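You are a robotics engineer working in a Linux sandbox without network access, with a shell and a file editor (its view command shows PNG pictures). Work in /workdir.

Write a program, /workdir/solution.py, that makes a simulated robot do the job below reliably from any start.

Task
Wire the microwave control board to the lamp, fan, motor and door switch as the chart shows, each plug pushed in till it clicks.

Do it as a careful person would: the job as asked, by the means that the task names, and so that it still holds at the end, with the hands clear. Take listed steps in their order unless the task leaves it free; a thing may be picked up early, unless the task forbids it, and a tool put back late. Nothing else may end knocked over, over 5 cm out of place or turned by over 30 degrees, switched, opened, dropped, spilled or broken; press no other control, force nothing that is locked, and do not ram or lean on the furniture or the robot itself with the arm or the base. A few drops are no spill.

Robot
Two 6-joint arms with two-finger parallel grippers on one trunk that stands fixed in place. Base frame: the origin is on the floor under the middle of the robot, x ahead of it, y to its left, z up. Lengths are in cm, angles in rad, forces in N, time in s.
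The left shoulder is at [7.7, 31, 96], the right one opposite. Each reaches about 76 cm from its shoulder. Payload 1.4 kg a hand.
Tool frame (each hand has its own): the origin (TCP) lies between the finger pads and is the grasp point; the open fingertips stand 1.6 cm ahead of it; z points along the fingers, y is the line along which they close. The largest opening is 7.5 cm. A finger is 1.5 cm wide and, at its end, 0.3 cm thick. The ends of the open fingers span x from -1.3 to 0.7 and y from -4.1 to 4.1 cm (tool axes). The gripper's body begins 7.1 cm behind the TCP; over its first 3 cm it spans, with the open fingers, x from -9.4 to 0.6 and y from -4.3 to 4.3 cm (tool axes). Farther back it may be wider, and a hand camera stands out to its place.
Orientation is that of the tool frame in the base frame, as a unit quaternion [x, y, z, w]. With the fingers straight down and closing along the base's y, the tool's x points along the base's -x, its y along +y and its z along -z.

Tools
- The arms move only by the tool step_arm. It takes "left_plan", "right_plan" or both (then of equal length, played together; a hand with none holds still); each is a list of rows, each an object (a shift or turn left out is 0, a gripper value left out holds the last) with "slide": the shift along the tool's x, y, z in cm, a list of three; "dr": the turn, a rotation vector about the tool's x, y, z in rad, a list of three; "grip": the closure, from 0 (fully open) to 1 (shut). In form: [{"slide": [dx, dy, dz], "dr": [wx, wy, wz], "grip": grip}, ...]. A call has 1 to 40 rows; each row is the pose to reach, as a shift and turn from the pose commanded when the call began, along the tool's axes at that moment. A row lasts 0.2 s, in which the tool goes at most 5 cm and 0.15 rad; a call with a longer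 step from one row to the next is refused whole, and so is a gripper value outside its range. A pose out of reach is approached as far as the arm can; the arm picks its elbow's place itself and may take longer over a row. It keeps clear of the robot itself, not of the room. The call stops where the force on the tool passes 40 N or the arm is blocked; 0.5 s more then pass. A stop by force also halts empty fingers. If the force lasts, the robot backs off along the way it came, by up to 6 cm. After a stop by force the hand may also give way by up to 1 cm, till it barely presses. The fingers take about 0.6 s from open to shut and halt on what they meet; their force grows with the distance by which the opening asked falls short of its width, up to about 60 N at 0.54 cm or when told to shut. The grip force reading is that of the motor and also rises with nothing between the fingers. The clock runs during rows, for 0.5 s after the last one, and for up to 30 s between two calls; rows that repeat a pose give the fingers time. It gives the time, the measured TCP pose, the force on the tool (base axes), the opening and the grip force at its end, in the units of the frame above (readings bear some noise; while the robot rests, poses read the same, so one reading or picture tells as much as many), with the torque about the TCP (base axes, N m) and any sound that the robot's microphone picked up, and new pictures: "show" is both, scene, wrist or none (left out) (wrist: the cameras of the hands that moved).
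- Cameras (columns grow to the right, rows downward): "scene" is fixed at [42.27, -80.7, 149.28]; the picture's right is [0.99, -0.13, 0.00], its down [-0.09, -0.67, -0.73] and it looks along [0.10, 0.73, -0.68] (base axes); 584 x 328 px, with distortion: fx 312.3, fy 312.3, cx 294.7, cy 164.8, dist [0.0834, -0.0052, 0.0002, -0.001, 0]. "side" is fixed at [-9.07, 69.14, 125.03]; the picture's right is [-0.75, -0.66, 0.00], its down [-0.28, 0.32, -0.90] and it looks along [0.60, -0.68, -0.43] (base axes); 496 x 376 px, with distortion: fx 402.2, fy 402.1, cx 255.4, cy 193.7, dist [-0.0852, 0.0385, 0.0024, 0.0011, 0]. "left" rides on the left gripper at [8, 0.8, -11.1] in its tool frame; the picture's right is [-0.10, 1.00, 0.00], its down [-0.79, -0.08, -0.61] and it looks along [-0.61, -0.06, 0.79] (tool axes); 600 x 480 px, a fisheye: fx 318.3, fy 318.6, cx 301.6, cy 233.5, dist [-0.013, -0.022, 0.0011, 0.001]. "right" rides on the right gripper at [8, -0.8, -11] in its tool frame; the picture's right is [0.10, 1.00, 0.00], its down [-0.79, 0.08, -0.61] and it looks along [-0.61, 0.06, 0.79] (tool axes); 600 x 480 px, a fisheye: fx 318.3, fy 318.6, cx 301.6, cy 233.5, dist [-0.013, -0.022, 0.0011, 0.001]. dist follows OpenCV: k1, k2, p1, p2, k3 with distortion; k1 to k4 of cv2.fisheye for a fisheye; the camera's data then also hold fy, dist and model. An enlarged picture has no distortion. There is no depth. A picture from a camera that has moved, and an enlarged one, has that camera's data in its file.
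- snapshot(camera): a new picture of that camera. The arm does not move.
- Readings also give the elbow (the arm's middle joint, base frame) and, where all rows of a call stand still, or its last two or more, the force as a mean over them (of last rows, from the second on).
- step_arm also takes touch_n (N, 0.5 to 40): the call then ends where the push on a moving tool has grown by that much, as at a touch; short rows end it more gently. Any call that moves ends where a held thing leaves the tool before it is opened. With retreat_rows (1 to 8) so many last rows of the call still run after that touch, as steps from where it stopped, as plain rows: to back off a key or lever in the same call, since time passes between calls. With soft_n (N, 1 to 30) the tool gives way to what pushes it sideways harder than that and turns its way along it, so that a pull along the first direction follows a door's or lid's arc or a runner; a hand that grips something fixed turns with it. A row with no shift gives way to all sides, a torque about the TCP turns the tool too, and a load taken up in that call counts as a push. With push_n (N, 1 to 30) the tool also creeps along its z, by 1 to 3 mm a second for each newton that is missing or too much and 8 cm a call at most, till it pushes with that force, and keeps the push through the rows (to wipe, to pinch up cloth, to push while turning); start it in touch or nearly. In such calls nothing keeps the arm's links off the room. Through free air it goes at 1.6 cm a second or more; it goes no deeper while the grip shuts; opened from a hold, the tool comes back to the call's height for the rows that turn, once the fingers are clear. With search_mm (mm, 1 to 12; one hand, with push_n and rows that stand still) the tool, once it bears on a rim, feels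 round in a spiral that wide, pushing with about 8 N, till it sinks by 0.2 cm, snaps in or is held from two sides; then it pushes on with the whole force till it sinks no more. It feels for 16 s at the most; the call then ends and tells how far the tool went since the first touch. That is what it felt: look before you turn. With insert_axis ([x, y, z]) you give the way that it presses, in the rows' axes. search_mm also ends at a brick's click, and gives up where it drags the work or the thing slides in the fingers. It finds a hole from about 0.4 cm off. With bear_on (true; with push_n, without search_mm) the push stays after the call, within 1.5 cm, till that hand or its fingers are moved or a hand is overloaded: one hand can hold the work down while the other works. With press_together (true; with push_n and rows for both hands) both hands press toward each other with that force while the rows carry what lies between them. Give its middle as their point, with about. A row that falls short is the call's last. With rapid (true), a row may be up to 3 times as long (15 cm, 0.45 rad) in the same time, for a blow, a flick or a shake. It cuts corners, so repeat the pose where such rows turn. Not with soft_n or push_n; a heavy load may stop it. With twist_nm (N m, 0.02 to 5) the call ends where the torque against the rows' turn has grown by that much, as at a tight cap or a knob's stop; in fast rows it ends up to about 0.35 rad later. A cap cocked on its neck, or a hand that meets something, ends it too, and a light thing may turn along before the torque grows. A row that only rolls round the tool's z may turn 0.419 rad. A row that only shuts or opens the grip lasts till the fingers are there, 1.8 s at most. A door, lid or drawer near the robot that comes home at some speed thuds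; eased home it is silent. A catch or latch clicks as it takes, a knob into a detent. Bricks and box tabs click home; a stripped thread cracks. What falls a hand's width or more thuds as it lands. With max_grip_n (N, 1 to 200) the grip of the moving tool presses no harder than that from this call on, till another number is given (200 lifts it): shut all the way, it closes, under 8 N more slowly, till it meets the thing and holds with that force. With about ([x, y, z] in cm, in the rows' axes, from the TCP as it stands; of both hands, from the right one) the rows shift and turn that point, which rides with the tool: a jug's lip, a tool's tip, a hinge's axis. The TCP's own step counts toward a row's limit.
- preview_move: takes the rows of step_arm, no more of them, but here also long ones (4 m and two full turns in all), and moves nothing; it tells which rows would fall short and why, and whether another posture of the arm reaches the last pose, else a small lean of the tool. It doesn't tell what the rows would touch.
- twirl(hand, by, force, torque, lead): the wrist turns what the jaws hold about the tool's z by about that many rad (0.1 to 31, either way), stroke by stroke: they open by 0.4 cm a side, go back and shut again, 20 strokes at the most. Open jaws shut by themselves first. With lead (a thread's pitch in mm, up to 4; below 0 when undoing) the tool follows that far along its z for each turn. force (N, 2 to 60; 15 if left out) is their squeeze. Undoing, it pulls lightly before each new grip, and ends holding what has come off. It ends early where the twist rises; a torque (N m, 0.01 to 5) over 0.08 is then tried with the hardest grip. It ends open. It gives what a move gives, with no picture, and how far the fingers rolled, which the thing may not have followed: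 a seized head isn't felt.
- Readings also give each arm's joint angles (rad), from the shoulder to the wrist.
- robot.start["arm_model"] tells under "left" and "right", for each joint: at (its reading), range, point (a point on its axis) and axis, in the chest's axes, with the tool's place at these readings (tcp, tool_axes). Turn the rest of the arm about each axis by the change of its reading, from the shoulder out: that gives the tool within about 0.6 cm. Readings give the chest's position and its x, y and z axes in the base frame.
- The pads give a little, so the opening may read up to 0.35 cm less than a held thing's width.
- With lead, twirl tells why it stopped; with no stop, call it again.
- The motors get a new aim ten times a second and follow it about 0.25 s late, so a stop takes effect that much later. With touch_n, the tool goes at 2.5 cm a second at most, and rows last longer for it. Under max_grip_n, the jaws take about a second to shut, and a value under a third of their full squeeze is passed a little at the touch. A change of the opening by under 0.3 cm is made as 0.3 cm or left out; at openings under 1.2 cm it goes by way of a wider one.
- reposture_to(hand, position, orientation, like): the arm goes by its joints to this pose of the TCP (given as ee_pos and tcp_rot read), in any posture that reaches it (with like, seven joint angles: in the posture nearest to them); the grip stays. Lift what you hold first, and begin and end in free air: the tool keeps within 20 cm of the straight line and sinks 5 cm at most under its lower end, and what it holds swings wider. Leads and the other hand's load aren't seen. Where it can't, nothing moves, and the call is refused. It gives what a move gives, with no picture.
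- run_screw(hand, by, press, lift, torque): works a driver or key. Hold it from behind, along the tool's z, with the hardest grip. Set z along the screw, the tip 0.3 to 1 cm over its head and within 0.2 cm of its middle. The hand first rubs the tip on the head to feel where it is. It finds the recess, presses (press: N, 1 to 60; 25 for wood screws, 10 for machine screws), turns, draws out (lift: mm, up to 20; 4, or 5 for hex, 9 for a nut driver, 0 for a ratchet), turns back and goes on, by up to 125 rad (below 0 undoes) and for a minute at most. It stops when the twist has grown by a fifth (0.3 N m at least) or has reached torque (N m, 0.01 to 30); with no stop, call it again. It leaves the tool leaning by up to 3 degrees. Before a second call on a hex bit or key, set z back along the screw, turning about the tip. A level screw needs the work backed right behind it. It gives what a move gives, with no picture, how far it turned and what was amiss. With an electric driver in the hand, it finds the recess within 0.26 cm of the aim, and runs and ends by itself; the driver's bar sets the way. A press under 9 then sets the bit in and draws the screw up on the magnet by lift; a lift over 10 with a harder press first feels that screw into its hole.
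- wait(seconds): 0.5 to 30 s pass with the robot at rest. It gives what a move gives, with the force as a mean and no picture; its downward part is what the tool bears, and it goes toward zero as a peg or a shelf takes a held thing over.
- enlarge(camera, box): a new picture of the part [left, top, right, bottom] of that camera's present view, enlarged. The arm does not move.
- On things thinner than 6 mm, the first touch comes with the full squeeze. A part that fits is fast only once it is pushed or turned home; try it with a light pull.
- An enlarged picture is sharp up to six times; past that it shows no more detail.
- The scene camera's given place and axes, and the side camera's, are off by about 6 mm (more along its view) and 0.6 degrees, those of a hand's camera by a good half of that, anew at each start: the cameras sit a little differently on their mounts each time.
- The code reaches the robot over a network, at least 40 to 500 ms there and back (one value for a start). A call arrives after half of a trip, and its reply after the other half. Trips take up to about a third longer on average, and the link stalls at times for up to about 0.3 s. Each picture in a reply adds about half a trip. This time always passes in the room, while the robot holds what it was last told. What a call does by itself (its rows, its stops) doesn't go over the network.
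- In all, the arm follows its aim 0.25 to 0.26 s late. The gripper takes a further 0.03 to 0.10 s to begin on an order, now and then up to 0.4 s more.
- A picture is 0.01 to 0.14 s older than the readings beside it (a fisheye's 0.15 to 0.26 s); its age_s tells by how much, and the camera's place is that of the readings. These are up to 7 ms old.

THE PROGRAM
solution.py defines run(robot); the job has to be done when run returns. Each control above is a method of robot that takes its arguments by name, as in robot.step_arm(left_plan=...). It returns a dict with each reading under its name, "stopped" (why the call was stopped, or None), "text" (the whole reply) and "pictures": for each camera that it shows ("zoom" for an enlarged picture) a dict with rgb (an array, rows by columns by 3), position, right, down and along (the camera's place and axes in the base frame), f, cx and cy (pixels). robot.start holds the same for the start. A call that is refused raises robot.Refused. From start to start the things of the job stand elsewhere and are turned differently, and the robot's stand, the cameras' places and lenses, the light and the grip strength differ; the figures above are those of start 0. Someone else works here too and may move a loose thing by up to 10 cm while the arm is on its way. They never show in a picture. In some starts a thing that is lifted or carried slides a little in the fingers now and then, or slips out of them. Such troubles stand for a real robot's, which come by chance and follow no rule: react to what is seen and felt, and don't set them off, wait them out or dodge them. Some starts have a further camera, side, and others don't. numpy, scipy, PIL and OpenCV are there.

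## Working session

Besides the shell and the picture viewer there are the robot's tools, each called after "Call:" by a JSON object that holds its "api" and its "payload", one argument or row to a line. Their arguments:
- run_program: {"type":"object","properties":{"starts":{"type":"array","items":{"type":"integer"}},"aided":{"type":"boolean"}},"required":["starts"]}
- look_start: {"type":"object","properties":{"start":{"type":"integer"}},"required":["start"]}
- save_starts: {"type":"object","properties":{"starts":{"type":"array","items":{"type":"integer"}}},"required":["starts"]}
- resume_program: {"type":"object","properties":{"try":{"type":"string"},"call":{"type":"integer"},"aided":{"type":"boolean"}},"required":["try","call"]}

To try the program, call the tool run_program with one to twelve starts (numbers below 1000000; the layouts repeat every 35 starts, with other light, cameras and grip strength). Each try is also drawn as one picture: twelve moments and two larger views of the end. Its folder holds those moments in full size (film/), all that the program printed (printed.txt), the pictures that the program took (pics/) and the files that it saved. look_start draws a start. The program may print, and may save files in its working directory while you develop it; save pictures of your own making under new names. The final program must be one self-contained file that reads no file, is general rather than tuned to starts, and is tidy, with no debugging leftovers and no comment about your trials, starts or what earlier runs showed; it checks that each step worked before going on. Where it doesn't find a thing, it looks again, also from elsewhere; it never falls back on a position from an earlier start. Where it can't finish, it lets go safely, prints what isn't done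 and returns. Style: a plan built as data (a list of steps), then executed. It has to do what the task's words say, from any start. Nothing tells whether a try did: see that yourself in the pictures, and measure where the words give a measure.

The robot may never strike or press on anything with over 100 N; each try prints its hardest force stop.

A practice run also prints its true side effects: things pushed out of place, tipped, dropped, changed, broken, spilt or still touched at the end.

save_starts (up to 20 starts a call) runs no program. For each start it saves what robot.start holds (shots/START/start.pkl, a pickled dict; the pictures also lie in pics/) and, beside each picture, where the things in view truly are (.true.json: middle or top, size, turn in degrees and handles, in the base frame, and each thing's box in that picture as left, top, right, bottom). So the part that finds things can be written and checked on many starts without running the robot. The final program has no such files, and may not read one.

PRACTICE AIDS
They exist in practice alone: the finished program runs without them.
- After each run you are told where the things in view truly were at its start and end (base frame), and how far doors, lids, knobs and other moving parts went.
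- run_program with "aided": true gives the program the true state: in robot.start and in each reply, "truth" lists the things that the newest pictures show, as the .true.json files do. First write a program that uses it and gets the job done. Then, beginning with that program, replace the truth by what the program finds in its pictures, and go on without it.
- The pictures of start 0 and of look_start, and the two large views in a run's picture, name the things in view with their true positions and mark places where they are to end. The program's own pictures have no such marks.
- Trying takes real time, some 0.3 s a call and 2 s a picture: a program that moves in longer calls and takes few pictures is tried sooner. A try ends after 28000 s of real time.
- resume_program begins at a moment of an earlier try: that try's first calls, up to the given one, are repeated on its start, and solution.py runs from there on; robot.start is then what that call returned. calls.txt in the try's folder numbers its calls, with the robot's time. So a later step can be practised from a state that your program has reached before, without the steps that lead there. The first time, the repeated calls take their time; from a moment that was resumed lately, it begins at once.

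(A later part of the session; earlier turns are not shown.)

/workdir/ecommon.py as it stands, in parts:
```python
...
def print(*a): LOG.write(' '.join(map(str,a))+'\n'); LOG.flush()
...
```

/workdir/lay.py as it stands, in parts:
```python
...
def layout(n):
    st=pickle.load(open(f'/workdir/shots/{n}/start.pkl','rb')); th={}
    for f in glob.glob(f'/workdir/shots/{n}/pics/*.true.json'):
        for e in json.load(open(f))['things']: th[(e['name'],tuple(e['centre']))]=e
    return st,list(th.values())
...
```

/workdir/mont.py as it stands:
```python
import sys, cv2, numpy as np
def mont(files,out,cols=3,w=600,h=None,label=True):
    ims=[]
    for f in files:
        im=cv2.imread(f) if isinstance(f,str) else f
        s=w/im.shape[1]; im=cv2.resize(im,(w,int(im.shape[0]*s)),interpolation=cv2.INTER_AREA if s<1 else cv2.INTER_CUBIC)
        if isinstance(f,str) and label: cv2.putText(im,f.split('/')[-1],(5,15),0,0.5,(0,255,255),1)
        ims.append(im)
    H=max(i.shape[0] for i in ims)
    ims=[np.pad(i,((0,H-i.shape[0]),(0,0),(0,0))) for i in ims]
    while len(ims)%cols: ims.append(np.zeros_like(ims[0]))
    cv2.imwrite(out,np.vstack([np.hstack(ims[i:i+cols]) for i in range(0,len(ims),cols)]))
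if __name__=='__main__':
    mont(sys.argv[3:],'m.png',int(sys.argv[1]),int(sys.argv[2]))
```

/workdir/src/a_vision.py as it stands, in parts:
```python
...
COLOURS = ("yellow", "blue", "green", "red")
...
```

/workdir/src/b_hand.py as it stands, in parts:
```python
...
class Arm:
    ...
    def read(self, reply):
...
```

```bash
cd /workdir && cat src/b_hand.py && cat ecommon.py && cat e9.py
```

```text
# ---------------------------------------------------------------- the arms

JOINTS = [0, 1, 3, 4, 5, 6]                                    # the six joints among the seven readings
SLACK = np.array([5.5, 20, 11, 12, 9, 8]) / 1000               # how far friction lets each joint trail its aim
STIFFNESS = np.array([80, 75, 75, 15, 15, 15]) * 100.0         # N cm per rad
DOWN = turn(y=np.pi)                                           # fingers down, closing along y
OPEN = 7.5


class Trouble(Exception):
    """A step did not work out."""


def facing(x, y, z, yaw=0.0, pitch=0.0):
    """A tool pose with the fingers down, tilted forward by pitch and turned by yaw."""
    return level(x, y, z, yaw) @ turn(y=-pitch) @ DOWN


class Arm:
    """One arm, led by its joints so that their friction and give can be allowed for."""

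    def __init__(self, robot, side):
        self.robot, self.side, self.sign = robot, side, 1 if side == "left" else -1
        model, chest = robot.start["arm_model"][side], np.array([0, 0, robot.start["chest position"][2]])
        self.zero, self.limits = np.array(model["at"])[JOINTS], np.array(model["range"])[JOINTS]
        self.points, self.axes = np.array(model["point"])[JOINTS] + chest, unit(np.array(model["axis"])[JOINTS])
        self.tool = pose(Rotation.from_matrix(np.array(model["tool_axes"]).T).as_matrix(), model["tcp"] + chest)
        self.tilt, self.rise = np.zeros(3), 0.0                # how the hand truly lies against its readings
        self.aim = self.zero.copy()
        self.read(robot.start)

    def read(self, reply):
        self.reply = reply
        self.width = reply[self.side + "_width"]
        self.force = np.array(reply.get(self.side + "_mean force", reply[self.side + "_contact_force"]))
        q = np.array(reply[self.side + "_joint angles"])[JOINTS]
        T, J = self.forward(q)
        self.reading = pose(T[:3, :3], reply[self.side + "_ee_pos"])
        self.q = q + self.joint_step(J, self.reading, T, 3.0)
        return reply

    def forward(self, q):
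        """The tool's pose at these joint angles, and its Jacobian."""
        R, t, axes, points = np.eye(3), np.zeros(3), [], []
        for axis, point, Ri in zip(self.axes, self.points, rot(self.axes * (q - self.zero)[:, None])):
            axes.append(R @ axis)
            points.append(R @ point + t)
            R, t = R @ Ri, t + R @ (point - Ri @ point)
        T = pose(R, t) @ self.tool
        return T, np.vstack([np.cross(axes, T[:3, 3] - points).T, np.transpose(axes)])

    @staticmethod
    def joint_step(J, goal, T, damping):
        weight = np.array([1, 1, 1, 20, 20, 20.0])
        miss, J = np.r_[goal[:3, 3] - T[:3, 3], rotvec(goal[:3, :3] @ T[:3, :3].T)] * weight, J * weight[:, None]
        return np.linalg.solve(J.T @ J + damping * np.eye(6), J.T @ miss)

    def corrected(self, T, way=1):
        """The true pose for a reading (way 1), or the reading for a true pose (way -1)."""
        azimuth = np.arctan2(T[1, 3] - self.points[0, 1], T[0, 3] - self.points[0, 0])
        return pose(rot(rot([0, 0, azimuth]) @ self.tilt * way) @ T[:3, :3], T[:3, 3] + [0, 0, self.rise * way])

    @property
    def pose(self):
        return self.corrected(self.reading)

    def solve(self, T, q=None, margin=0.03):
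        """The joint angles for a tool pose, that far inside the joints' ranges, or None."""
        goal = self.corrected(T, -1)
        if q is None:
            azimuth = np.arctan2(T[1, 3] - self.points[0, 1], T[0, 3] - self.points[0, 0])
            roll = (azimuth - np.arctan2(-T[0, 1], T[1, 1]) + np.pi) % (2 * np.pi) - np.pi
            q = np.array([azimuth, 0.7, 1.3, 0.8, np.pi / 2, roll])
        low, high = self.limits[:, 0] + margin, self.limits[:, 1] - margin
        low[2] = 0.3 + margin
        for _ in range(30):
            q = np.clip(q, low, high)
            now, J = self.forward(q)
            step = self.joint_step(J, goal, now, 0.2)
            if np.abs(step).max() < 1e-5:
                return q
            q = q + step * min(1.0, 0.4 / np.abs(step).max())
        return None

    def play(self, aims, grip=None, **options):
        """Send joint aims as rows, cut to the rows' limits."""
        rows = []
        for aim in aims:
            last = rows[-1] if rows else self.aim
            step = untwist(inv(self.forward(last)[0]) @ self.forward(aim)[0])
            count = int(max(norm(step[:3]) / 4.5, norm(step[3:]) / 0.135)) + 1
            rows += [last + (aim - last) * (i + 1) / count for i in range(count)]
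        for first in range(0, len(rows), 40):
            origin, part = inv(self.forward(self.aim)[0]), rows[first:first + 40]
            steps = [untwist(origin @ self.forward(aim)[0]).tolist() for aim in part]
            plan = [dict(slide=s[:3], dr=s[3:], **({} if grip is None else dict(grip=grip))) for s in steps]
            self.read(self.robot.step_arm(**{self.side + "_plan": plan}, **options))
            self.aim = part[-1]
            if self.reply["stopped"]:
                self.aim = self.q.copy()
                break
        return self.reply

    def route(self, goals, stride=3.0):
        """The joint angles along straight ways through the goals, or None where the arm can't follow them."""
        way, last = [self.q], self.pose
        for goal in goals:
            step = untwist(inv(last) @ goal)
            count = int(max(norm(step[:3]) / stride, norm(step[3:]) / (0.04 * stride))) + 1
            for i in range(count):
                way.append(self.solve(blend(last, goal, (i + 1) / count), way[-1]))
                if way[-1] is None:
                    return None
            last = goal
        return way

    def follow(self, way, rest=2, **options):
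        """Go along joint angles, with each aim ahead by its joint's slack, easing into the last one."""
        way = [*way[:-1], *(way[-1] + (way[-2] - way[-1]) * share for share in (0.4, 0.1, 0))]
        aims, lead, anchor = [], self.aim - self.q, way[0]
        for q in way[1:]:
            moving = np.abs(q - anchor) > 0.0012
            lead, anchor = np.where(moving, SLACK * np.sign(q - anchor), lead), np.where(moving, q, anchor)
            aims.append(q + lead)
        return self.play(aims + aims[-1:] * rest, **options)

    def move(self, *goals, stride=3.0, **options):
        way = self.route(goals, stride)
        if way is None:
            raise Trouble(f"the {self.side} arm can't reach there")
        if self.follow(way, **options)["stopped"]:
            raise Trouble(f"the {self.side} arm was stopped: {self.reply['stopped']}")

    def settle(self, goal, within=0.07, loose=(0, 0, 0), tries=8):
        """Go to a pose and nudge the joints until the readings agree with it, less so along the loose direction.
        Shoulder and elbow move in jerks, so the last bit is left to the other joints."""
        self.move(goal, stride=1.5)
        weigh = np.diag([1, 1, 1, 2.0, 2.0, 2.0])
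        weigh[:3, :3] -= 0.7 * np.outer(loose, loose)
        for _ in range(tries):
            now, J = self.pose, weigh @ self.forward(self.q)[1]
            miss = weigh @ np.r_[goal[:3, 3] - now[:3, 3], rotvec(goal[:3, :3] @ now[:3, :3].T)]
            if norm(miss) < within:
                break
            for used in ([0, 3, 4, 5], [0, 1, 3, 4, 5], [0, 1, 2, 3, 4, 5]):
                step = np.zeros(6)
                step[used] = np.linalg.solve(J[:, used].T @ J[:, used] + 0.05 * np.eye(len(used)), J[:, used].T @ miss)
                if norm(miss - J @ step) < 0.8 * within:
                    break
            way, lead = np.sign(step), self.aim - self.q
            lead = way * np.maximum(0.7 * SLACK + np.abs(step), way * lead + np.minimum(np.abs(step), 0.004))
            self.play([np.where(np.abs(step) * norm(J, axis=0) > 0.25 * within, self.q + lead, self.aim)])
        print('settle', _, np.round(goal[:3, 3] - self.pose[:3, 3], 2)) #D

    def grip(self, width, **options):
        return self.play([self.aim] * 3, grip=1 - width / OPEN, **options)


class Hand(Arm):
    """An arm with its camera."""

    def __init__(self, robot, side):
        super().__init__(robot, side)
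        self.view = View(robot.start["pictures"][side])
        self.mount = inv(self.reading) @ self.view.given

    @property
    def camera(self):
        return self.pose @ self.mount

    @property
    def hidden(self):
        return behind_gripper(self.mount, self.width)

    def look(self):
        self.view = View(self.robot.snapshot(camera=self.side)["pictures"][self.side])
        return self.view

    def zoom(self, points, least=100):
        """An enlarged picture that holds these points (base frame)."""
        uv = self.view.project(apply(inv(self.camera), points))
        half = min(max(least, *np.ptp(uv, axis=0)) / 2, 200)
        middle = np.clip((uv.min(axis=0) + uv.max(axis=0)) / 2, half, self.view.size - half)
        box = np.r_[middle - half, middle + half].round().astype(int).tolist()
        return View(self.robot.enlarge(camera=self.side, box=box)["pictures"]["zoom"], self.view.grey)

    def learn(self, T, height, tilt=1.0):
        """Correct the readings by a thing at T in the camera that is known to lie level at that height."""
        azimuth = np.arctan2(self.reading[1, 3] - self.points[0, 1], self.reading[0, 3] - self.points[0, 0])
        self.tilt = self.tilt + tilt * rot([0, 0, -azimuth]) @ np.cross((self.camera @ T)[:3, 2], [0, 0, 1])
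        self.rise += height - (self.camera @ T)[2, 3]
        seen = self.camera @ T
        return level(*seen[:3, 3], heading(seen))

    def calibrate(self):
        """Find where the camera truly sits on the hand from the two open fingertips, seen against the bench."""
        tips = np.array([[0.62, side * (self.width / 2 + 0.13), 1.6] for side in (-1, 1)])
        view = self.zoom(apply(self.pose, np.r_[tips + [0, -0.8, 0], tips + [0, 0.8, 0]]))
        rays = []
        for u, v in view.project(apply(inv(self.mount), tips)).astype(int):
            top, left = max(v - 55, 0), max(u - 45, 0)
            patch = view.tone[top:v + 55, left:u + 45]
            low, high = np.percentile(patch[..., 0], (3, 60))
            dark = (patch[..., 0] < (low + high) / 2) & (norm(patch[..., 1:], axis=2) < 0.25)
            _, labels, stats, _ = cv2.connectedComponentsWithStats(dark.astype(np.uint8))
            if high - low < 0.15 or len(stats) < 2:
                return False
            rows, columns = np.nonzero(labels == 1 + stats[1:, cv2.CC_STAT_AREA].argmax())
            rays.append(view.ray([left + columns[rows <= rows.min() + 4].mean(), top + rows.min()]))
        rays = np.array(rays) @ self.mount[:3, :3].T
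        across = [np.eye(3) - np.outer(ray, ray) for ray in rays]
        eye = np.linalg.solve(sum(across), sum(A @ tip for A, tip in zip(across, tips)))
        print(self.side, 'mount', self.mount[:3, 3], eye) #D
        if norm(eye - self.mount[:3, 3]) > 1.3:
            return False
        self.mount[:3, 3] = eye
        return True

import pickle
np.set_printoptions(suppress=True,precision=2,linewidth=200)
N=[0]
def dbg(view,items,tag,hidden=None):
    im=view.rgb[:,:,::-1].copy()
    for model,T in items:
        for u in view.project(apply(T,model.outline(T,hidden,view)[0])):
            cv2.circle(im,tuple(np.round(u).astype(int)),1,(255,0,255),-1)
    N[0]+=1; cv2.imwrite(f'd{N[0]:03d}_{tag}.jpg',im)
def show(T): 
    return np.r_[T[:3,3],np.degrees(rotvec(T[:3,:3]))]
LOG=open('log.txt','w')
def print(*a): LOG.write(' '.join(map(str,a))+'\n'); LOG.flush()
def hold(pitch): return shift(-0.85,0,-0.3) @ turn(y=-pitch) @ DOWN @ shift(-0.65,0,-1.6)
def plugpts(P): return apply(P,[[x,y,z] for x in (-2.9,2.3) for y in (-1.5,1.5) for z in (-1,1)])
class X:
    def __init__(s,robot,side,c,pitch=0.44):
        s.H=H=Hand(robot,side); s.c=c; s.pitch=pitch; g=H.sign
        H.move(facing(34,14*g,84,0,0)); H.look(); print(H.calibrate())
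        H.move(facing(40,12*g,93,0,.45)); v=H.look(); T,m=find_rig(v,H.camera,H.hidden); s.rig=H.learn(T,TABLE); print('rig',show(s.rig),m,np.degrees(H.tilt),H.rise)
    def pick(s,at=(40,30,90,0,.3)):
        H,c=s.H,s.c
        H.move(facing(*at)); v=H.look()
        spots=sorted([p for p in thick_spots(v,H.camera,c,TABLE+.65) if p[0]<85 and 0<p[1]*H.sign<60][:2],key=lambda p:p[1]*H.sign); print(spots)
        z=H.zoom(plugpts(level(*spots[0])))
        T,m=find_plug(z,H.camera,c,spots[0],H.hidden); P=H.learn(T,TABLE+.655,0); print('plug',show(H.camera@T),m,H.rise)
        H.grip(3.4)
        for up in (4,1.2,0):
            G=shift(z=up)@P@hold(s.pitch)
            H.settle(G,0.12 if up==0 else 0.3)
            z=H.zoom(plugpts(P)); T0=inv(H.camera)@P
            T=best_pose(PLUGS[c],z,[T0],0.06,H.hidden,8)[0]
            T,m=fit([(PLUGS[c],z)],T,(1,1,1,.03,.03,.1),H.hidden); dbg(z,[(PLUGS[c],T)],'plug',H.hidden)
            print(up,'plug',show(H.camera@T),m,H.force); P=H.learn(T,TABLE+.655,0)
        s.B=inv(H.pose)@P; print('before',show(hold(s.pitch)@s.B))
        H.grip(0); print(H.width)
        H.move(shift(z=4)@H.pose); s.inhand()
    def inhand(s,z=None):
        H,c=s.H,s.c
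        z=z or H.zoom(plugpts(H.pose@s.B)); T=best_pose(PLUGS[c],z,[inv(H.mount)@s.B],0.02,H.hidden,8)[0]
        T,m=fit([(PLUGS[c],z)],T,(.3,.3,.3,.02,.03,.02),H.hidden); dbg(z,[(PLUGS[c],T)],'held',H.hidden)
        s.B=H.mount@T; print('inhand',show(hold(s.pitch)@s.B),round(m,2))
    @property
    def S(s): return s.rig@shift(FACE-TIP,SOCKETS[s.k],HOLE)
    def rel(s): return inv(s.S)@s.H.pose@s.B
    def sight(s,wide=True):
        H=s.H
        v=H.look() if wide else None
        z=H.zoom(np.r_[plugpts(H.pose@s.B),apply(s.S,[[3,-2,1],[3,2,1]])])
        T=inv(H.camera)@s.rig; hid=H.hidden; pm=PLUGS[s.c]; L=inv(inv(H.mount)@s.B)
        def hidden(X): return hid(X)|(pm.cast(L[:3,3],unit(X@L[:3,:3].T))[0]>=0)
        if wide:
            T=best_pose(RIG,v,[T],0.05,hidden,2.5)[0]
            T,m=fit([(RIG,v)],T,(2,2,2,.1,.1,.1),hidden); T,m=fit([(RIG,v),(RIG_CLOSE,z)],T,(2,2,2,.1,.1,.1),hidden,reaches=(3,2,2))
        else: T,m=fit([(RIG_CLOSE,z)],T,(.3,.3,.3,.002,.002,.002),hidden)
        s.inhand(z)
        dbg(z,[(RIG_CLOSE,T)],'sock',hidden)
        s.rig=H.learn(T,TABLE)
        print('rig',show(s.rig),round(m,2),np.degrees(H.tilt),round(H.rise,2),'NOSE',show(s.rel()))
    def carry(s,k):
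        H=s.H; s.k=k
        here=inv(s.rig)@H.pose@s.B
        H.move(s.rig@shift(FACE-7,here[1,3],HOLE+2)@inv(s.B),s.S@shift(-4,0,2)@inv(s.B),s.S@shift(-1.5,0,0)@inv(s.B))
        s.sight()
def short(r): return [l for l in r['text'].split('\n') if not l.startswith(('right','chest','left_','left j','time_s'))]
def press(H,axis,F,q=None,lat=np.zeros(3),rows=2,**kw):
    q=H.q if q is None else q
    J=H.forward(q)[1]; lead=J[:3].T@(axis*F+lat)/STIFFNESS
    return H.play([q+lead+np.clip(lead*1.5,-SLACK,SLACK)*0.8]*rows,**kw)
def aimfor(H,axis,F,q):
    J=H.forward(q)[1]; lead=J[:3].T@(axis*F)/STIFFNESS
    return q+lead+np.clip(lead*1.5,-SLACK,SLACK)*0.8
def taus(H):
    J=H.forward(H.q)[1]; w=np.r_[H.force,100*np.array(H.reply[H.side+'_torque'])]
    return 'tau',(-J.T@w).round(),'lead',((H.aim-H.q)*1000).round(),'off',untwist(inv(H.forward(H.q)[0])@H.forward(H.aim)[0])
def align(x,off,tol=0.08):
    H=x.H; axis=x.S[:3,0]
    for it in range(10):
        H.settle(x.S@shift(-0.15,*off)@inv(x.B),0.06,axis)
        q0=H.q.copy()
        for F in (1,2,4): r=press(H,axis,F,q0)
        x.sight(it%4==0); e=x.rel()[:3,3]
        if abs(e[1])<tol and abs(e[2])<tol or e[0]>0.2: return q0
        press(H,axis,2,q0,rows=1);  H.play([q0]); H.move(x.S@shift(-0.5,*off)@inv(x.B),stride=0.3)
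        off-=0.4*e[1:]
    return q0
def truth(H,colour='yellow'):
    r=H.robot.snapshot(camera=H.side); t=r['truth']; t=t['things'] if isinstance(t,dict) else t
    rig=[e for e in t if 'rig' in e['name']]
    if not rig: return 'no rig'
    R=level(*rig[0]['centre'][:2],74,np.radians(rig[0]['yaw']+90))
    pl=[(apply(inv(R),e['centre']),e['yaw']-rig[0]['yaw'],e['tilt']) for e in t if e['name']==colour+' harness plug' and e['centre'][2]>76]
    return 'TRUE',rig[0]['centre'][:2],rig[0]['yaw'],[(round(p[0]+1.6-FACE,2),round(p[1],2),round(p[2],2),a,b) for p,a,b in pl]
np.set_printoptions(legacy='1.25')

import pickle
np.set_printoptions(suppress=True,precision=2,linewidth=200)
N=[0]
def dbg(view,items,tag,hidden=None):
    im=view.rgb[:,:,::-1].copy()
    for model,T in items:
        for u in view.project(apply(T,model.outline(T,hidden,view)[0])):
            cv2.circle(im,tuple(np.round(u).astype(int)),1,(255,0,255),-1)
    N[0]+=1; cv2.imwrite(f'd{N[0]:03d}_{tag}.jpg',im)
def show(T): 
    return np.r_[T[:3,3],np.degrees(rotvec(T[:3,:3]))]
LOG=open('log.txt','w')
def print(*a): LOG.write(' '.join(map(str,a))+'\n'); LOG.flush()
def hold(pitch): return shift(-0.85,0,-0.3) @ turn(y=-pitch) @ DOWN @ shift(-0.65,0,-1.6)
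def plugpts(P): return apply(P,[[x,y,z] for x in (-2.9,2.3) for y in (-1.5,1.5) for z in (-1,1)])
class X:
    def __init__(s,robot,side,c,pitch=0.44):
        s.H=H=Hand(robot,side); s.c=c; s.pitch=pitch; g=H.sign
        H.move(facing(34,14*g,84,0,0)); H.look(); print(H.calibrate())
        H.move(facing(40,12*g,93,0,.45)); v=H.look(); T,m=find_rig(v,H.camera,H.hidden); s.rig=H.learn(T,TABLE); print('rig',show(s.rig),m,np.degrees(H.tilt),H.rise)
    def pick(s,at=(40,30,90,0,.3)):
        H,c=s.H,s.c
        H.move(facing(*at)); v=H.look()
        spots=sorted([p for p in thick_spots(v,H.camera,c,TABLE+.65) if p[0]<85 and 0<p[1]*H.sign<60][:2],key=lambda p:p[1]*H.sign); print(spots)
        z=H.zoom(plugpts(level(*spots[0])))
        T,m=find_plug(z,H.camera,c,spots[0],H.hidden); P=H.learn(T,TABLE+.655,0); print('plug',show(H.camera@T),m,H.rise)
        H.grip(3.4)
        for up in (4,1.2,0):
            G=shift(z=up)@P@hold(s.pitch)
            H.settle(G,0.12 if up==0 else 0.3)
            z=H.zoom(plugpts(P)); T0=inv(H.camera)@P
            T=best_pose(PLUGS[c],z,[T0],0.06,H.hidden,8)[0]
            T,m=fit([(PLUGS[c],z)],T,(1,1,1,.03,.03,.1),H.hidden); dbg(z,[(PLUGS[c],T)],'plug',H.hidden)
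            print(up,'plug',show(H.camera@T),m,H.force); P=H.learn(T,TABLE+.655,0)
        s.B=inv(H.pose)@P; print('before',show(hold(s.pitch)@s.B))
        H.grip(0); print(H.width)
        H.move(shift(z=4)@H.pose); s.inhand()
    def inhand(s,z=None):
        H,c=s.H,s.c
        z=z or H.zoom(plugpts(H.pose@s.B)); T=best_pose(PLUGS[c],z,[inv(H.mount)@s.B],0.02,H.hidden,8)[0]
        T,m=fit([(PLUGS[c],z)],T,(.3,.3,.3,.02,.03,.02),H.hidden); dbg(z,[(PLUGS[c],T)],'held',H.hidden)
        s.B=H.mount@T; print('inhand',show(hold(s.pitch)@s.B),round(m,2))
    @property
    def S(s): return s.rig@shift(FACE-TIP,SOCKETS[s.k],HOLE)
    def rel(s): return inv(s.S)@s.H.pose@s.B
    def sight(s,wide=True):
        H=s.H
        v=H.look() if wide else None
        z=H.zoom(np.r_[plugpts(H.pose@s.B),apply(s.S,[[3,-2,1],[3,2,1]])])
        T=inv(H.camera)@s.rig; hid=H.hidden; pm=PLUGS[s.c]; L=inv(inv(H.mount)@s.B)
        def hidden(X): return hid(X)|(pm.cast(L[:3,3],unit(X@L[:3,:3].T))[0]>=0)
        if wide:
            T=best_pose(RIG,v,[T],0.05,hidden,2.5)[0]
            T,m=fit([(RIG,v)],T,(2,2,2,.1,.1,.1),hidden); T,m=fit([(RIG,v),(RIG_CLOSE,z)],T,(2,2,2,.1,.1,.1),hidden,reaches=(3,2,2))
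        else: T,m=fit([(RIG_CLOSE,z)],T,(.3,.3,.3,.002,.002,.002),hidden)
        s.inhand(z)
        dbg(z,[(RIG_CLOSE,T)],'sock',hidden)
        s.rig=H.learn(T,TABLE)
        print('rig',show(s.rig),round(m,2),np.degrees(H.tilt),round(H.rise,2),'NOSE',show(s.rel()))
    def carry(s,k):
        H=s.H; s.k=k
        here=inv(s.rig)@H.pose@s.B
        H.move(s.rig@shift(FACE-7,here[1,3],HOLE+2)@inv(s.B),s.S@shift(-4,0,2)@inv(s.B),s.S@shift(-1.5,0,0)@inv(s.B))
        s.sight()
def short(r): return [l for l in r['text'].split('\n') if not l.startswith(('right','chest','left_','left j','time_s'))]
def press(H,axis,F,q=None,lat=np.zeros(3),rows=2,**kw):
    q=H.q if q is None else q
    J=H.forward(q)[1]; lead=J[:3].T@(axis*F+lat)/STIFFNESS
    return H.play([q+lead+np.clip(lead*1.5,-SLACK,SLACK)*0.8]*rows,**kw)
def aimfor(H,axis,F,q):
    J=H.forward(q)[1]; lead=J[:3].T@(axis*F)/STIFFNESS
    return q+lead+np.clip(lead*1.5,-SLACK,SLACK)*0.8
def taus(H):
    J=H.forward(H.q)[1]; w=np.r_[H.force,100*np.array(H.reply[H.side+'_torque'])]
    return 'tau',(-J.T@w).round(),'lead',((H.aim-H.q)*1000).round(),'off',untwist(inv(H.forward(H.q)[0])@H.forward(H.aim)[0])
def align(x,off,tol=0.08):
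    H=x.H; axis=x.S[:3,0]
    for it in range(10):
        H.settle(x.S@shift(-0.15,*off)@inv(x.B),0.06,axis)
        q0=H.q.copy()
        for F in (1,2,4): r=press(H,axis,F,q0)
        x.sight(it%4==0); e=x.rel()[:3,3]
        if abs(e[1])<tol and abs(e[2])<tol or e[0]>0.2: return q0
        press(H,axis,2,q0,rows=1);  H.play([q0]); H.move(x.S@shift(-0.5,*off)@inv(x.B),stride=0.3)
        off-=0.4*e[1:]
    return q0
def truth(H,colour='yellow'):
    r=H.robot.snapshot(camera=H.side); t=r['truth']; t=t['things'] if isinstance(t,dict) else t
    rig=[e for e in t if 'rig' in e['name']]
    if not rig: return 'no rig'
    R=level(*rig[0]['centre'][:2],74,np.radians(rig[0]['yaw']+90))
    pl=[(apply(inv(R),e['centre']),e['yaw']-rig[0]['yaw'],e['tilt']) for e in t if e['name']==colour+' harness plug' and e['centre'][2]>76]
    return 'TRUE',rig[0]['centre'][:2],rig[0]['yaw'],[(round(p[0]+1.6-FACE,2),round(p[1],2),round(p[2],2),a,b) for p,a,b in pl]
np.set_printoptions(legacy='1.25')
def run(robot):
    x=X(robot,'left','yellow'); H=x.H
    x.pick(); x.carry(3)
    axis=x.S[:3,0]
    H.settle(x.S@shift(-0.5,0,-0.1)@inv(x.B),0.1,axis); x.sight()
    off=np.array([-0.08,-0.1])
    q0=align(x,off,0.09); print(*truth(H))
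    for F,D in ((15,0),(17,0),(19,0),(21,0),(23,0),(25,0),(25,8),(28,15),(32,20),(36,25)):
        if D: q0=H.q.copy()
        f=axis*F-[0,0,D]
        base=aimfor(H,axis,6,q0)
        r=H.play([aimfor(H,f,.6,q0),aimfor(H,f,1,q0),aimfor(H,f,1,q0),aimfor(H,f,.6,q0),base]); print(F,D,show(x.rel()),H.force,short(r)[-2:]); print('   ',*truth(H))
        if 'lick' in r['text']: break
    H.play([H.q]*2); H.grip(7.5); H.move(shift(-1,0,7)@H.pose); H.move(facing(45.5,3,84,-1.6,0.25)); H.zoom(plugpts(level(47.6,-0.6,77.5,-0.2)))
```

```bash
cd /workdir && cat lay.py && cat t7.py && ls runs shots
```

```text
import sys; sys.path.insert(0,'/workdir/src')
exec(open('/workdir/src/a_vision.py').read()+open('/workdir/src/b_hand.py').read())
import pickle, json, glob
np.set_printoptions(suppress=True,precision=1,linewidth=200,legacy='1.25')
def layout(n):
    st=pickle.load(open(f'/workdir/shots/{n}/start.pkl','rb')); th={}
    for f in glob.glob(f'/workdir/shots/{n}/pics/*.true.json'):
        for e in json.load(open(f))['things']: th[(e['name'],tuple(e['centre']))]=e
    return st,list(th.values())
class Rb:
    def __init__(s,st): s.start=st
def hold(pitch): return shift(-0.85,0,-0.3) @ turn(y=-pitch) @ DOWN @ shift(-0.65,0,-1.6)
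exec(open('lay.py').read())
for n in range(35):
    st,th=layout(n); A={s:Arm(Rb(st),s) for s in ('left','right')}
    if n==0: print(A['left'].limits.T)
    g=lambda k:[e for e in th if k in e['name']]
    if not g('rig') : print(n,'no rig'); continue
    r=g('rig')[0]; R=level(*r['centre'][:2],74,np.radians(r['yaw']+90)); c=g('chart')
    def minp(a,P):
        for p in range(22,46,3):
            q=a.solve(P@hold(np.radians(p)))
            if q is not None and q[2]>0.45: return p
        return 99
    out=[minp(A[s],R@shift(FACE-SHOULDER,SOCKETS[k],HOLE)) for s,k in (('left',0),('left',3),('left',4),('right',2),('right',5),('right',7))]
    pl=[]
    for col,s in (('yellow','left'),('blue','left'),('green','right'),('red','right')):
        ps=sorted(g(col+' harness plug'),key=lambda e:abs(e['centre'][1]))
        if ps: e=ps[0]; pl.append(f"{col[0]}{minp(A[s],level(*e['centre'],np.radians(e['yaw']+90)))}({apply(inv(R),e['centre'])[0]:.0f},{apply(inv(R),e['centre'])[1]:.0f},{e['yaw']-r['yaw']:.0f})")
    print(n,np.array(r['centre'][:2]),int(r['yaw']+90),'chart',(apply(inv(R),c[0]['centre'])[:2],int(c[0]['yaw']-r['yaw'])) if c else '',out,*pl)
runs:
003_start0
004_start0
005_start0
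006_start1
006_start13
006_start14
006_start24
006_start3
006_start32
007_start0
008_start0
009_start0
010_start0
011_start0
012_start0
013_start0
014_start0
015_start0
016_start0
017_start0
018_start0

shots:
0
1
10
11
12
13
14
15
16
17
18
19
2
20
21
22
23
24
25
26
27
28
29
3
30
31
32
33
34
4
5
6
7
8
9
```

```bash
cd /workdir && python3 t7.py; cat runs/018_start0/log.txt | tail -60; ls shots/0/pics; cat shots/0/pics/*scene*.true.json | head -c 2500
```

```text
[[-2.6 -1.5  0.  -1.5  0.  -2.1]
 [ 3.   2.1  3.1  1.5  3.1  2.1]]
0 no rig
1 [55.3 -8.6] -9 chart  [22, 22, 25, 22, 22, 22] y28(6,28,-5) b22(-2,38,-29) g22(11,-25,-6) r22(2,-36,44)
2 no rig
3 [51.6  3.7] 1 chart  [22, 22, 22, 22, 22, 22] y22(6,29,-28) b25(14,28,-4) g22(3,-32,-33) r22(-8,-27,0)
4 no rig
5 no rig
6 no rig
7 [51.6  3.4] 5 chart  [22, 22, 22, 22, 22, 22] y37(19,15,13) b37(21,37,17) g22(1,-31,12) r40(16,-43,-6)
8 no rig
9 [51.8 -8. ] -9 chart  [22, 22, 22, 22, 22, 22] y22(-5,27,18) b22(-6,40,20) g22(13,-31,-1) r22(8,-41,-19)
10 [52.6  2.3] 3 chart  [22, 22, 22, 22, 22, 22] y22(10,26,-10) b22(-1,40,19) g22(7,-32,-15) r31(13,-35,-26)
11 [52.8  1. ] -9 chart  [22, 22, 22, 22, 22, 22] y22(-1,30,12) b99(15,42,15) g22(4,-27,-13) r25(18,-35,3)
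12 [53.4  5.5] 4 chart  [22, 22, 22, 25, 22, 22] y22(3,30,27) b22(-4,37,2) g22(-0,-27,-20) r22(-7,-36,16)
13 no rig
14 [54.8  2.1] 7 chart  [22, 22, 22, 22, 22, 22] y40(18,18,13) b22(-8,37,-45) g22(-1,-27,-2) r22(-7,-30,-4)
15 [55.9  6.9] -5 chart  [22, 22, 22, 43, 22, 22] y22(-8,28,9) b22(2,30,20) g22(-4,-27,31) r22(3,-36,10)
16 no rig
17 no rig
18 no rig
19 [54.3  0.8] -12 chart  [22, 22, 22, 28, 22, 22] y22(-10,26,-14) b40(11,33,18) g22(11,-25,21) r22(5,-33,-8)
20 no rig
21 no rig
22 no rig
23 no rig
24 [50.3  2.4] 0 chart (array([19.8,  2.3]), 1) [22, 22, 22, 22, 22, 22] y22(-0,28,-7) b22(7,42,32) g22(3,-29,17) r22(-2,-36,-19)
25 [53.7  3. ] 8 chart  [22, 22, 22, 22, 22, 22] y22(1,27,11) b37(19,22,19) g22(-4,-29,1) r34(11,-32,-7)
26 no rig
27 no rig
28 [56.4 13.1] 7 chart  [22, 22, 22, 99, 25, 22] y22(-9,28,-18) b34(14,34,32) g22(-13,-30,-42) r22(-15,-39,-41)
29 [56.2 -2.4] -1 chart  [22, 22, 22, 22, 22, 22] y22(1,27,7) b22(6,35,-4) g22(-4,-28,12) r22(7,-41,-16)
30 no rig
31 no rig
32 [53.2 -7.6] -10 chart  [22, 22, 22, 22, 22, 22] y22(-10,28,46) b22(2,30,30) g22(12,-28,-19) r22(5,-36,29)
33 [54.   6.8] 10 chart  [22, 22, 22, 25, 22, 22] y22(2,29,15) b31(19,30,15) g22(-7,-29,-11) r40(11,-27,-27)
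34 [53.4  2.9] 8 chart  [22, 22, 22, 22, 22, 22] y34(19,20,-1) b22(-2,42,-15) g22(5,-28,16) r22(-5,-36,4)
left mount [  7.99   0.78 -11.09] [  8.07   1.17 -11.6 ]
True
rig [ 51.07  -3.96  74.     0.     0.   -11.84] 0.822538860103627 [ 0.96 -2.4   0.  ] 0.46566986650313424
[array([52.12, 24.44, 74.65]), array([53.52, 29.12, 74.65])]
plug [ 52.36  24.41  74.66   0.23   0.58 -20.68] 1.0 0.35663927234324433
settle 0 [ 0.15 -0.11  0.14]
4 plug [ 52.63  24.96  74.59   0.62   0.4  -21.63] 1.0 [-3.92  0.78  0.8 ]
settle 0 [-0.04  0.1  -0.14]
1.2 plug [ 52.51  25.34  74.7    0.58   0.28 -21.33] 1.0 [-0.02 -0.48  1.66]
settle 0 [-0.03  0.02 -0.05]
0 plug [ 52.4   25.33  74.69   0.5    0.54 -21.41] 0.9893617021276596 [-0.08 -0.61  1.74]
before [-0.14 -0.03 -0.02 -0.06  0.17  0.  ]
1.4
inhand [-0.08 -0.01 -0.02  1.48  0.4  -0.07] 0.84
inhand [-0.1  -0.01 -0.01  1.51  0.77 -0.14] 0.99
rig [ 51.96  -3.59  74.     0.     0.   -11.58] 0.8 [ 1.3  -2.06  0.  ] 0.32 NOSE [-2.27 -0.76 -0.02 -0.02  0.45 -0.6 ]
settle 0 [ 0.23 -0.05  0.07]
inhand [-0.11 -0.01 -0.01  1.4   0.86 -0.18] 0.98
rig [ 51.92  -3.52  74.     0.     0.   -11.56] 0.79 [ 1.34 -2.05  0.  ] 0.32 NOSE [-0.69 -0.06 -0.17  0.13  0.43 -0.36]
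settle 6 [ 0.12 -0.06 -0.01]
inhand [-0.1  -0.02 -0.02  1.3   0.98 -0.23] 0.99
rig [ 52.14  -3.43  74.     0.     0.   -11.34] 0.76 [ 1.27 -1.97  0.  ] 0.22 NOSE [-0.05 -0.17 -0.02 -0.34 -0.36 -0.06]
settle 1 [ 0.1  -0.02 -0.03]
inhand [-0.13 -0.01  0.01  1.09  1.14 -0.14] 0.97
rig [ 52.19  -3.43  74.     0.     0.   -11.32] 0.67 [ 1.24 -1.91  0.  ] 0.2 NOSE [-0.17 -0.01  0.07 -0.07  0.1   0.03]
TRUE [51.8, -3.4] -98.0 [(-0.02, 1.9, 3.6, 0.0, 92)]
15 0 [-0.01  0.06  0.1  -0.36  0.13  0.26] [-4.9  1.2 -5.1] []
    TRUE [51.8, -3.4] -98.0 [(0.08, 1.91, 3.6, 0.0, 92)]
17 0 [ 0.02  0.06  0.08 -0.46  0.17  0.21] [-4.6  3.4 -4.9] []
    TRUE [51.8, -3.4] -98.0 [(0.18, 1.93, 3.6, 0.0, 92)]
19 0 [ 0.03  0.09  0.09 -0.55  0.22  0.22] [-3.1  1.1 -4.6] []
    TRUE [51.8, -3.4] -98.0 [(0.18, 1.93, 3.6, 0.0, 91)]
21 0 [ 0.05  0.07  0.08 -0.55  0.22  0.22] [-4.6  1.1 -4.2] []
    TRUE [51.8, -3.4] -98.0 [(0.18, 1.93, 3.6, 0.0, 91)]
23 0 [ 0.05  0.06  0.09 -0.64  0.27  0.18] [-4.8  1.  -4.4] []
    TRUE [51.8, -3.4] -98.0 [(0.18, 1.93, 3.6, 0.0, 91)]
25 0 [ 0.28  0.03  0.1  -0.94  0.04  0.33] [-1.4 -0.5 -6. ] []
    TRUE [51.8, -3.4] -98.0 [(0.38, 1.95, 3.6, 0.0, 91)]
25 8 [ 0.71  0.05  0.09 -1.63 -0.26  0.61] [-4.6  1.4 -0.4] ['heard: snap']
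    TRUE [51.9, -3.4] -98.0 [(0.69, 1.9, 3.6, 1.0, 92)]
28 15 [ 0.73  0.06  0.08 -1.73  0.01  0.45] [-5.7  1.1 -0.2] []
    TRUE [51.9, -3.4] -98.0 [(0.69, 1.9, 3.6, 0.0, 91)]
32 20 [ 0.74  0.05  0.11 -1.83  0.37  0.15] [-3.3  0.7 -0.1] []
    TRUE [51.9, -3.4] -98.0 [(0.69, 1.9, 3.6, 0.0, 91)]
36 25 [ 0.74  0.09  0.11 -2.01  0.94  0.03] [-5.2 -0.3 -1.5] []
    TRUE [51.9, -3.4] -98.0 [(0.69, 1.9, 3.6, 0.0, 90)]
000_left.json
000_left.png
000_left.true.json
000_right.json
000_right.png
000_right.true.json
000_scene.json
000_scene.png
000_scene.true.json
000_side.json
000_side.png
000_side.true.json
{"time_s": 0.0, "things": [{"name": "yellow harness lead", "centre": [43.0, 30.6, 74.2], "corners": [[50.2, 25.8, 74.6], [51.7, 30.4, 74.6], [37.2, 34.3, 74.2], [36.1, 30.9, 74.2]], "top_z": 74.6, "box": [241, 116, 279, 126]}, {"name": "yellow harness plug", "centre": [53.7, 29.7, 74.6], "size": [1.5, 1.3, 3.2], "yaw": -108.0, "tilt": 90, "foot_top_z": [74.0, 75.3], "box": [279, 117, 288, 122]}, {"name": "yellow harness plug", "centre": [52.2, 25.2, 74.6], "size": [1.5, 1.3, 3.2], "yaw": -108.0, "tilt": 90, "foot_top_z": [74.0, 75.3], "box": [276, 123, 286, 128]}, {"name": "blue harness lead", "centre": [48.6, 43.8, 74.2], "corners": [[55.8, 39.0, 74.6], [57.3, 43.6, 74.6], [42.8, 47.5, 74.2], [41.7, 44.1, 74.2]], "top_z": 74.6, "box": [253, 99, 288, 108]}, {"name": "blue harness plug", "centre": [59.3, 43.0, 74.6], "size": [1.5, 1.3, 3.2], "yaw": -108.0, "tilt": 90, "foot_top_z": [74.0, 75.3], "box": [288, 100, 297, 104]}, {"name": "blue harness plug", "centre": [57.8, 38.4, 74.6], "size": [1.5, 1.3, 3.2], "yaw": -108.0, "tilt": 90, "foot_top_z": [74.0, 75.3], "box": [287, 106, 295, 110]}, {"name": "red harness lead", "centre": [58.8, -46.8, 74.2], "corners": [[53.5, -51.1, 74.2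], [67.5, -45.7, 74.6], [65.6, -41.3, 74.6], [52.1, -47.7, 74.2]], "top_z": 74.6, "box": [312, 269, 373, 318]}, {"name": "red harness plug", "centre": [67.5, -40.5, 74.6], "size": [1.5, 1.3, 3.2], "yaw": -67.0, "tilt": 90, "foot_top_z": [74.0, 75.3], "box": [358, 261, 372, 272]}, {"name": "red harness plug", "centre": [69.4, -44.9, 74.6], "size": [1.5, 1.3, 3.2], "yaw": -67.0, "tilt": 90, "foot_top_z": [74.0, 75.3], "box": [371, 276, 385, 288]}, {"name": "green harness lead", "centre": [46.0, -31.3, 74.2], "corners": [[53.9, -35.0, 74.6], [54.7, -30.2, 74.6], [39.8, -28.5, 74.2], [39.3, -32.1, 74.2]], "top_z": 74.6, "box": [254, 237, 311, 255]}, {"name": "green harness plug", "centre": [56.8, -30.5, 74.6], "size": [1.5, 1.3, 3.2], "yaw": -99.0, "tilt": 90, "foot_top_z": [74.0, 75.3], "box": [310, 234, 324, 242]}, {"name": "green harness plug", "centre": [56.0, -35.3, 74.6], "size": [1.5, 1.3, 3.2], "yaw": -99.0, "tilt": 90, "foot_top_z": [74.0, 75.3], "box": [311, 249, 325, 257]}]}
```

View /workdir/start0/pics/000_scene.png

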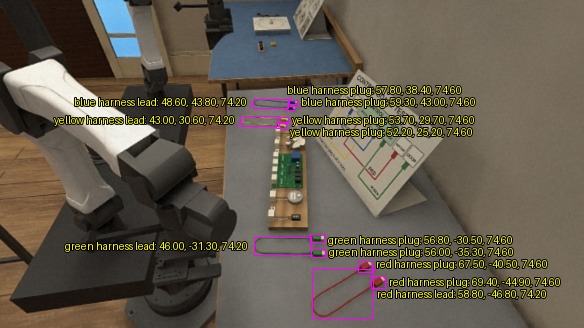

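```bash
cd /workdir && python3 mont.py 3 584 shots/{7,11,13,14,19,25,28,33,34}/pics/000_scene.png && python3 - <<'E'
exec(open('lay.py').read())
for n in range(35):
    st,th=layout(n)
    out=[]
    for col in COLOURS:
        ps=sorted([e for e in th if col+' harness plug' in e['name']],key=lambda e:abs(e['centre'][1]))
        out.append(col[0]+':'+' '.join(f"({e['centre'][0]:.0f},{e['centre'][1]:.0f})" for e in ps)+(f"{ps[0]['yaw']+90:.0f}" if ps else ''))
    print(n,list(st['pictures']),*out)
E
```

```text
0 ['scene', 'right', 'left', 'side'] y:(52,25) (54,30)-18 b:(58,38) (59,43)-18 g:(57,-30) (56,-35)-9 r:(68,-40) (69,-45)23
1 ['scene', 'right', 'left', 'side'] y:(65,18) (66,23)-14 b:(59,29) (62,33)-38 g:(62,-36) (61,-40)-15 r:(52,-44) (55,-48)35
2 ['scene', 'right', 'left', 'side'] y:(52,27) (52,32)-1 b:(57,34) (60,38)-29 g:(65,-29) (65,-34)7 r:(55,-43) (58,-47)34
3 ['scene', 'right', 'left', 'side'] y:(58,33) (60,37)-27 b:(65,32) (65,37)-3 g:(56,-29) (53,-33)-32 r:(44,-24) (44,-28)1
4 ['scene', 'right', 'left', 'side'] y:(74,20) (72,24)19 b:(64,28) (65,33)-11 g:(62,-31) (64,-36)25 r:(62,-44) (64,-49)20
5 ['scene', 'right', 'left', 'side'] y:(55,36) (56,41)-14 b:(76,42) (75,47)10 g:(61,-20) (60,-24)-18 r:(72,-34) (70,-38)-23
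6 ['scene', 'right', 'left', 'side'] y:(69,27) (70,32)-20 b:(77,34) (75,39)14 g:(63,-30) (63,-35)-1 r:(58,-43) (55,-46)-36
7 ['scene', 'right', 'left', 'side'] y:(69,20) (67,24)18 b:(70,42) (68,47)22 g:(55,-27) (56,-32)17 r:(71,-38) (71,-43)-1
8 ['scene', 'right', 'left', 'side'] y:(49,29) (49,34)7 b:(57,40) (60,44)-26 g:(62,-29) (63,-34)10 r:(53,-36) (55,-40)27
9 ['scene', 'right', 'left', 'side'] y:(51,20) (50,25)9 b:(52,33) (51,37)11 g:(60,-40) (59,-45)-10 r:(53,-49) (51,-54)-28
10 ['scene', 'right', 'left', 'side'] y:(61,29) (61,34)-7 b:(50,42) (48,46)22 g:(61,-29) (60,-34)-12 r:(67,-32) (65,-36)-23
11 ['scene', 'right', 'left', 'side'] y:(57,30) (57,35)3 b:(74,40) (74,45)6 g:(53,-26) (51,-31)-22 r:(65,-37) (65,-42)-6
12 ['scene', 'right', 'left', 'side'] y:(54,36) (52,40)31 b:(47,42) (46,47)6 g:(55,-22) (54,-26)-16 r:(49,-30) (51,-35)20
13 ['scene', 'right', 'left', 'side'] y:(74,33) (76,37)-17 b:(64,47) (63,52)13 g:(62,-19) (60,-24)-16 r:(69,-28) (66,-32)-39
14 ['scene', 'right', 'left', 'side'] y:(70,22) (69,27)20 b:(42,38) (45,41)-38 g:(58,-24) (58,-29)5 r:(52,-29) (52,-33)3
15 ['scene', 'right', 'left', 'side'] y:(50,35) (50,40)4 b:(61,37) (60,42)15 g:(50,-20) (52,-24)26 r:(56,-30) (56,-35)5
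16 ['scene', 'right', 'left', 'side'] y:(61,19) (63,23)-21 b:(62,31) (63,36)-7 g:(57,-39) (58,-44)17 r:(53,-46) (50,-50)-30
17 ['scene', 'right', 'left', 'side'] y:(54,37) (52,40)37 b:(62,49) (64,54)-22 g:(73,-21) (72,-26)-6 r:(70,-31) (71,-36)5
18 ['scene', 'right', 'left', 'side'] y:(54,30) (55,35)-22 b:(64,42) (64,47)-2 g:(50,-27) (49,-32)-11 r:(70,-30) (68,-34)-24
19 ['scene', 'right', 'left', 'side'] y:(50,28) (52,32)-26 b:(72,31) (72,36)6 g:(60,-26) (61,-31)9 r:(52,-33) (51,-37)-20
20 ['scene', 'right', 'left', 'side'] y:(52,35) (53,39)-22 b:(67,42) (68,46)-12 g:(55,-23) (55,-28)-3 r:(52,-34) (54,-38)22
21 ['scene', 'right', 'left', 'side'] y:(69,36) (71,40)-28 b:(64,47) (65,51)-13 g:(59,-21) (57,-26)-19 r:(64,-29) (62,-34)-28
22 ['scene', 'right', 'left', 'side'] y:(65,25) (63,30)22 b:(54,33) (55,38)-17 g:(67,-32) (65,-36)-25 r:(74,-33) (74,-38)0
23 ['scene', 'right', 'left', 'side'] y:(64,16) (65,20)-5 b:(67,31) (66,36)21 g:(60,-30) (62,-35)26 r:(67,-43) (67,-48)-5
24 ['scene', 'right', 'left', 'side'] y:(50,31) (50,34)-7 b:(57,44) (55,49)32 g:(53,-27) (55,-31)17 r:(48,-33) (47,-38)-19
25 ['scene', 'right', 'left', 'side'] y:(51,30) (50,35)19 b:(69,28) (67,32)27 g:(54,-26) (54,-31)9 r:(69,-27) (69,-32)1
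26 ['scene', 'right', 'left', 'side'] y:(65,33) (64,38)11 b:(62,48) (61,53)16 g:(61,-23) (64,-26)39 r:(56,-28) (55,-33)-11
27 ['scene', 'right', 'left', 'side'] y:(58,21) (57,26)22 b:(66,33) (63,37)27 g:(56,-36) (58,-40)20 r:(63,-45) (61,-49)-28
28 ['scene', 'right', 'left', 'side'] y:(44,40) (45,44)-11 b:(66,49) (63,53)39 g:(47,-18) (44,-22)-35 r:(47,-27) (44,-31)-34
29 ['scene', 'right', 'left', 'side'] y:(57,24) (57,29)6 b:(63,33) (63,38)-5 g:(52,-30) (53,-35)11 r:(63,-44) (61,-48)-17
30 ['scene', 'right', 'left', 'side'] y:(62,29) (61,34)13 b:(53,43) (53,48)-1 g:(55,-25) (54,-30)-10 r:(67,-25) (66,-30)-20
31 ['scene', 'right', 'left', 'side'] y:(69,20) (69,25)0 b:(62,40) (63,44)-8 g:(47,-25) (50,-29)33 r:(55,-40) (56,-44)11
32 ['scene', 'right', 'left', 'side'] y:(48,22) (45,26)36 b:(60,22) (58,26)20 g:(60,-37) (58,-41)-29 r:(52,-44) (54,-48)19
33 ['scene', 'right', 'left', 'side'] y:(51,36) (49,40)25 b:(67,40) (65,44)25 g:(52,-23) (52,-28)-1 r:(70,-18) (68,-23)-17
34 ['scene', 'right', 'left', 'side'] y:(69,25) (69,30)7 b:(45,44) (46,48)-7 g:(63,-24) (64,-28)24 r:(54,-34) (55,-38)12
```

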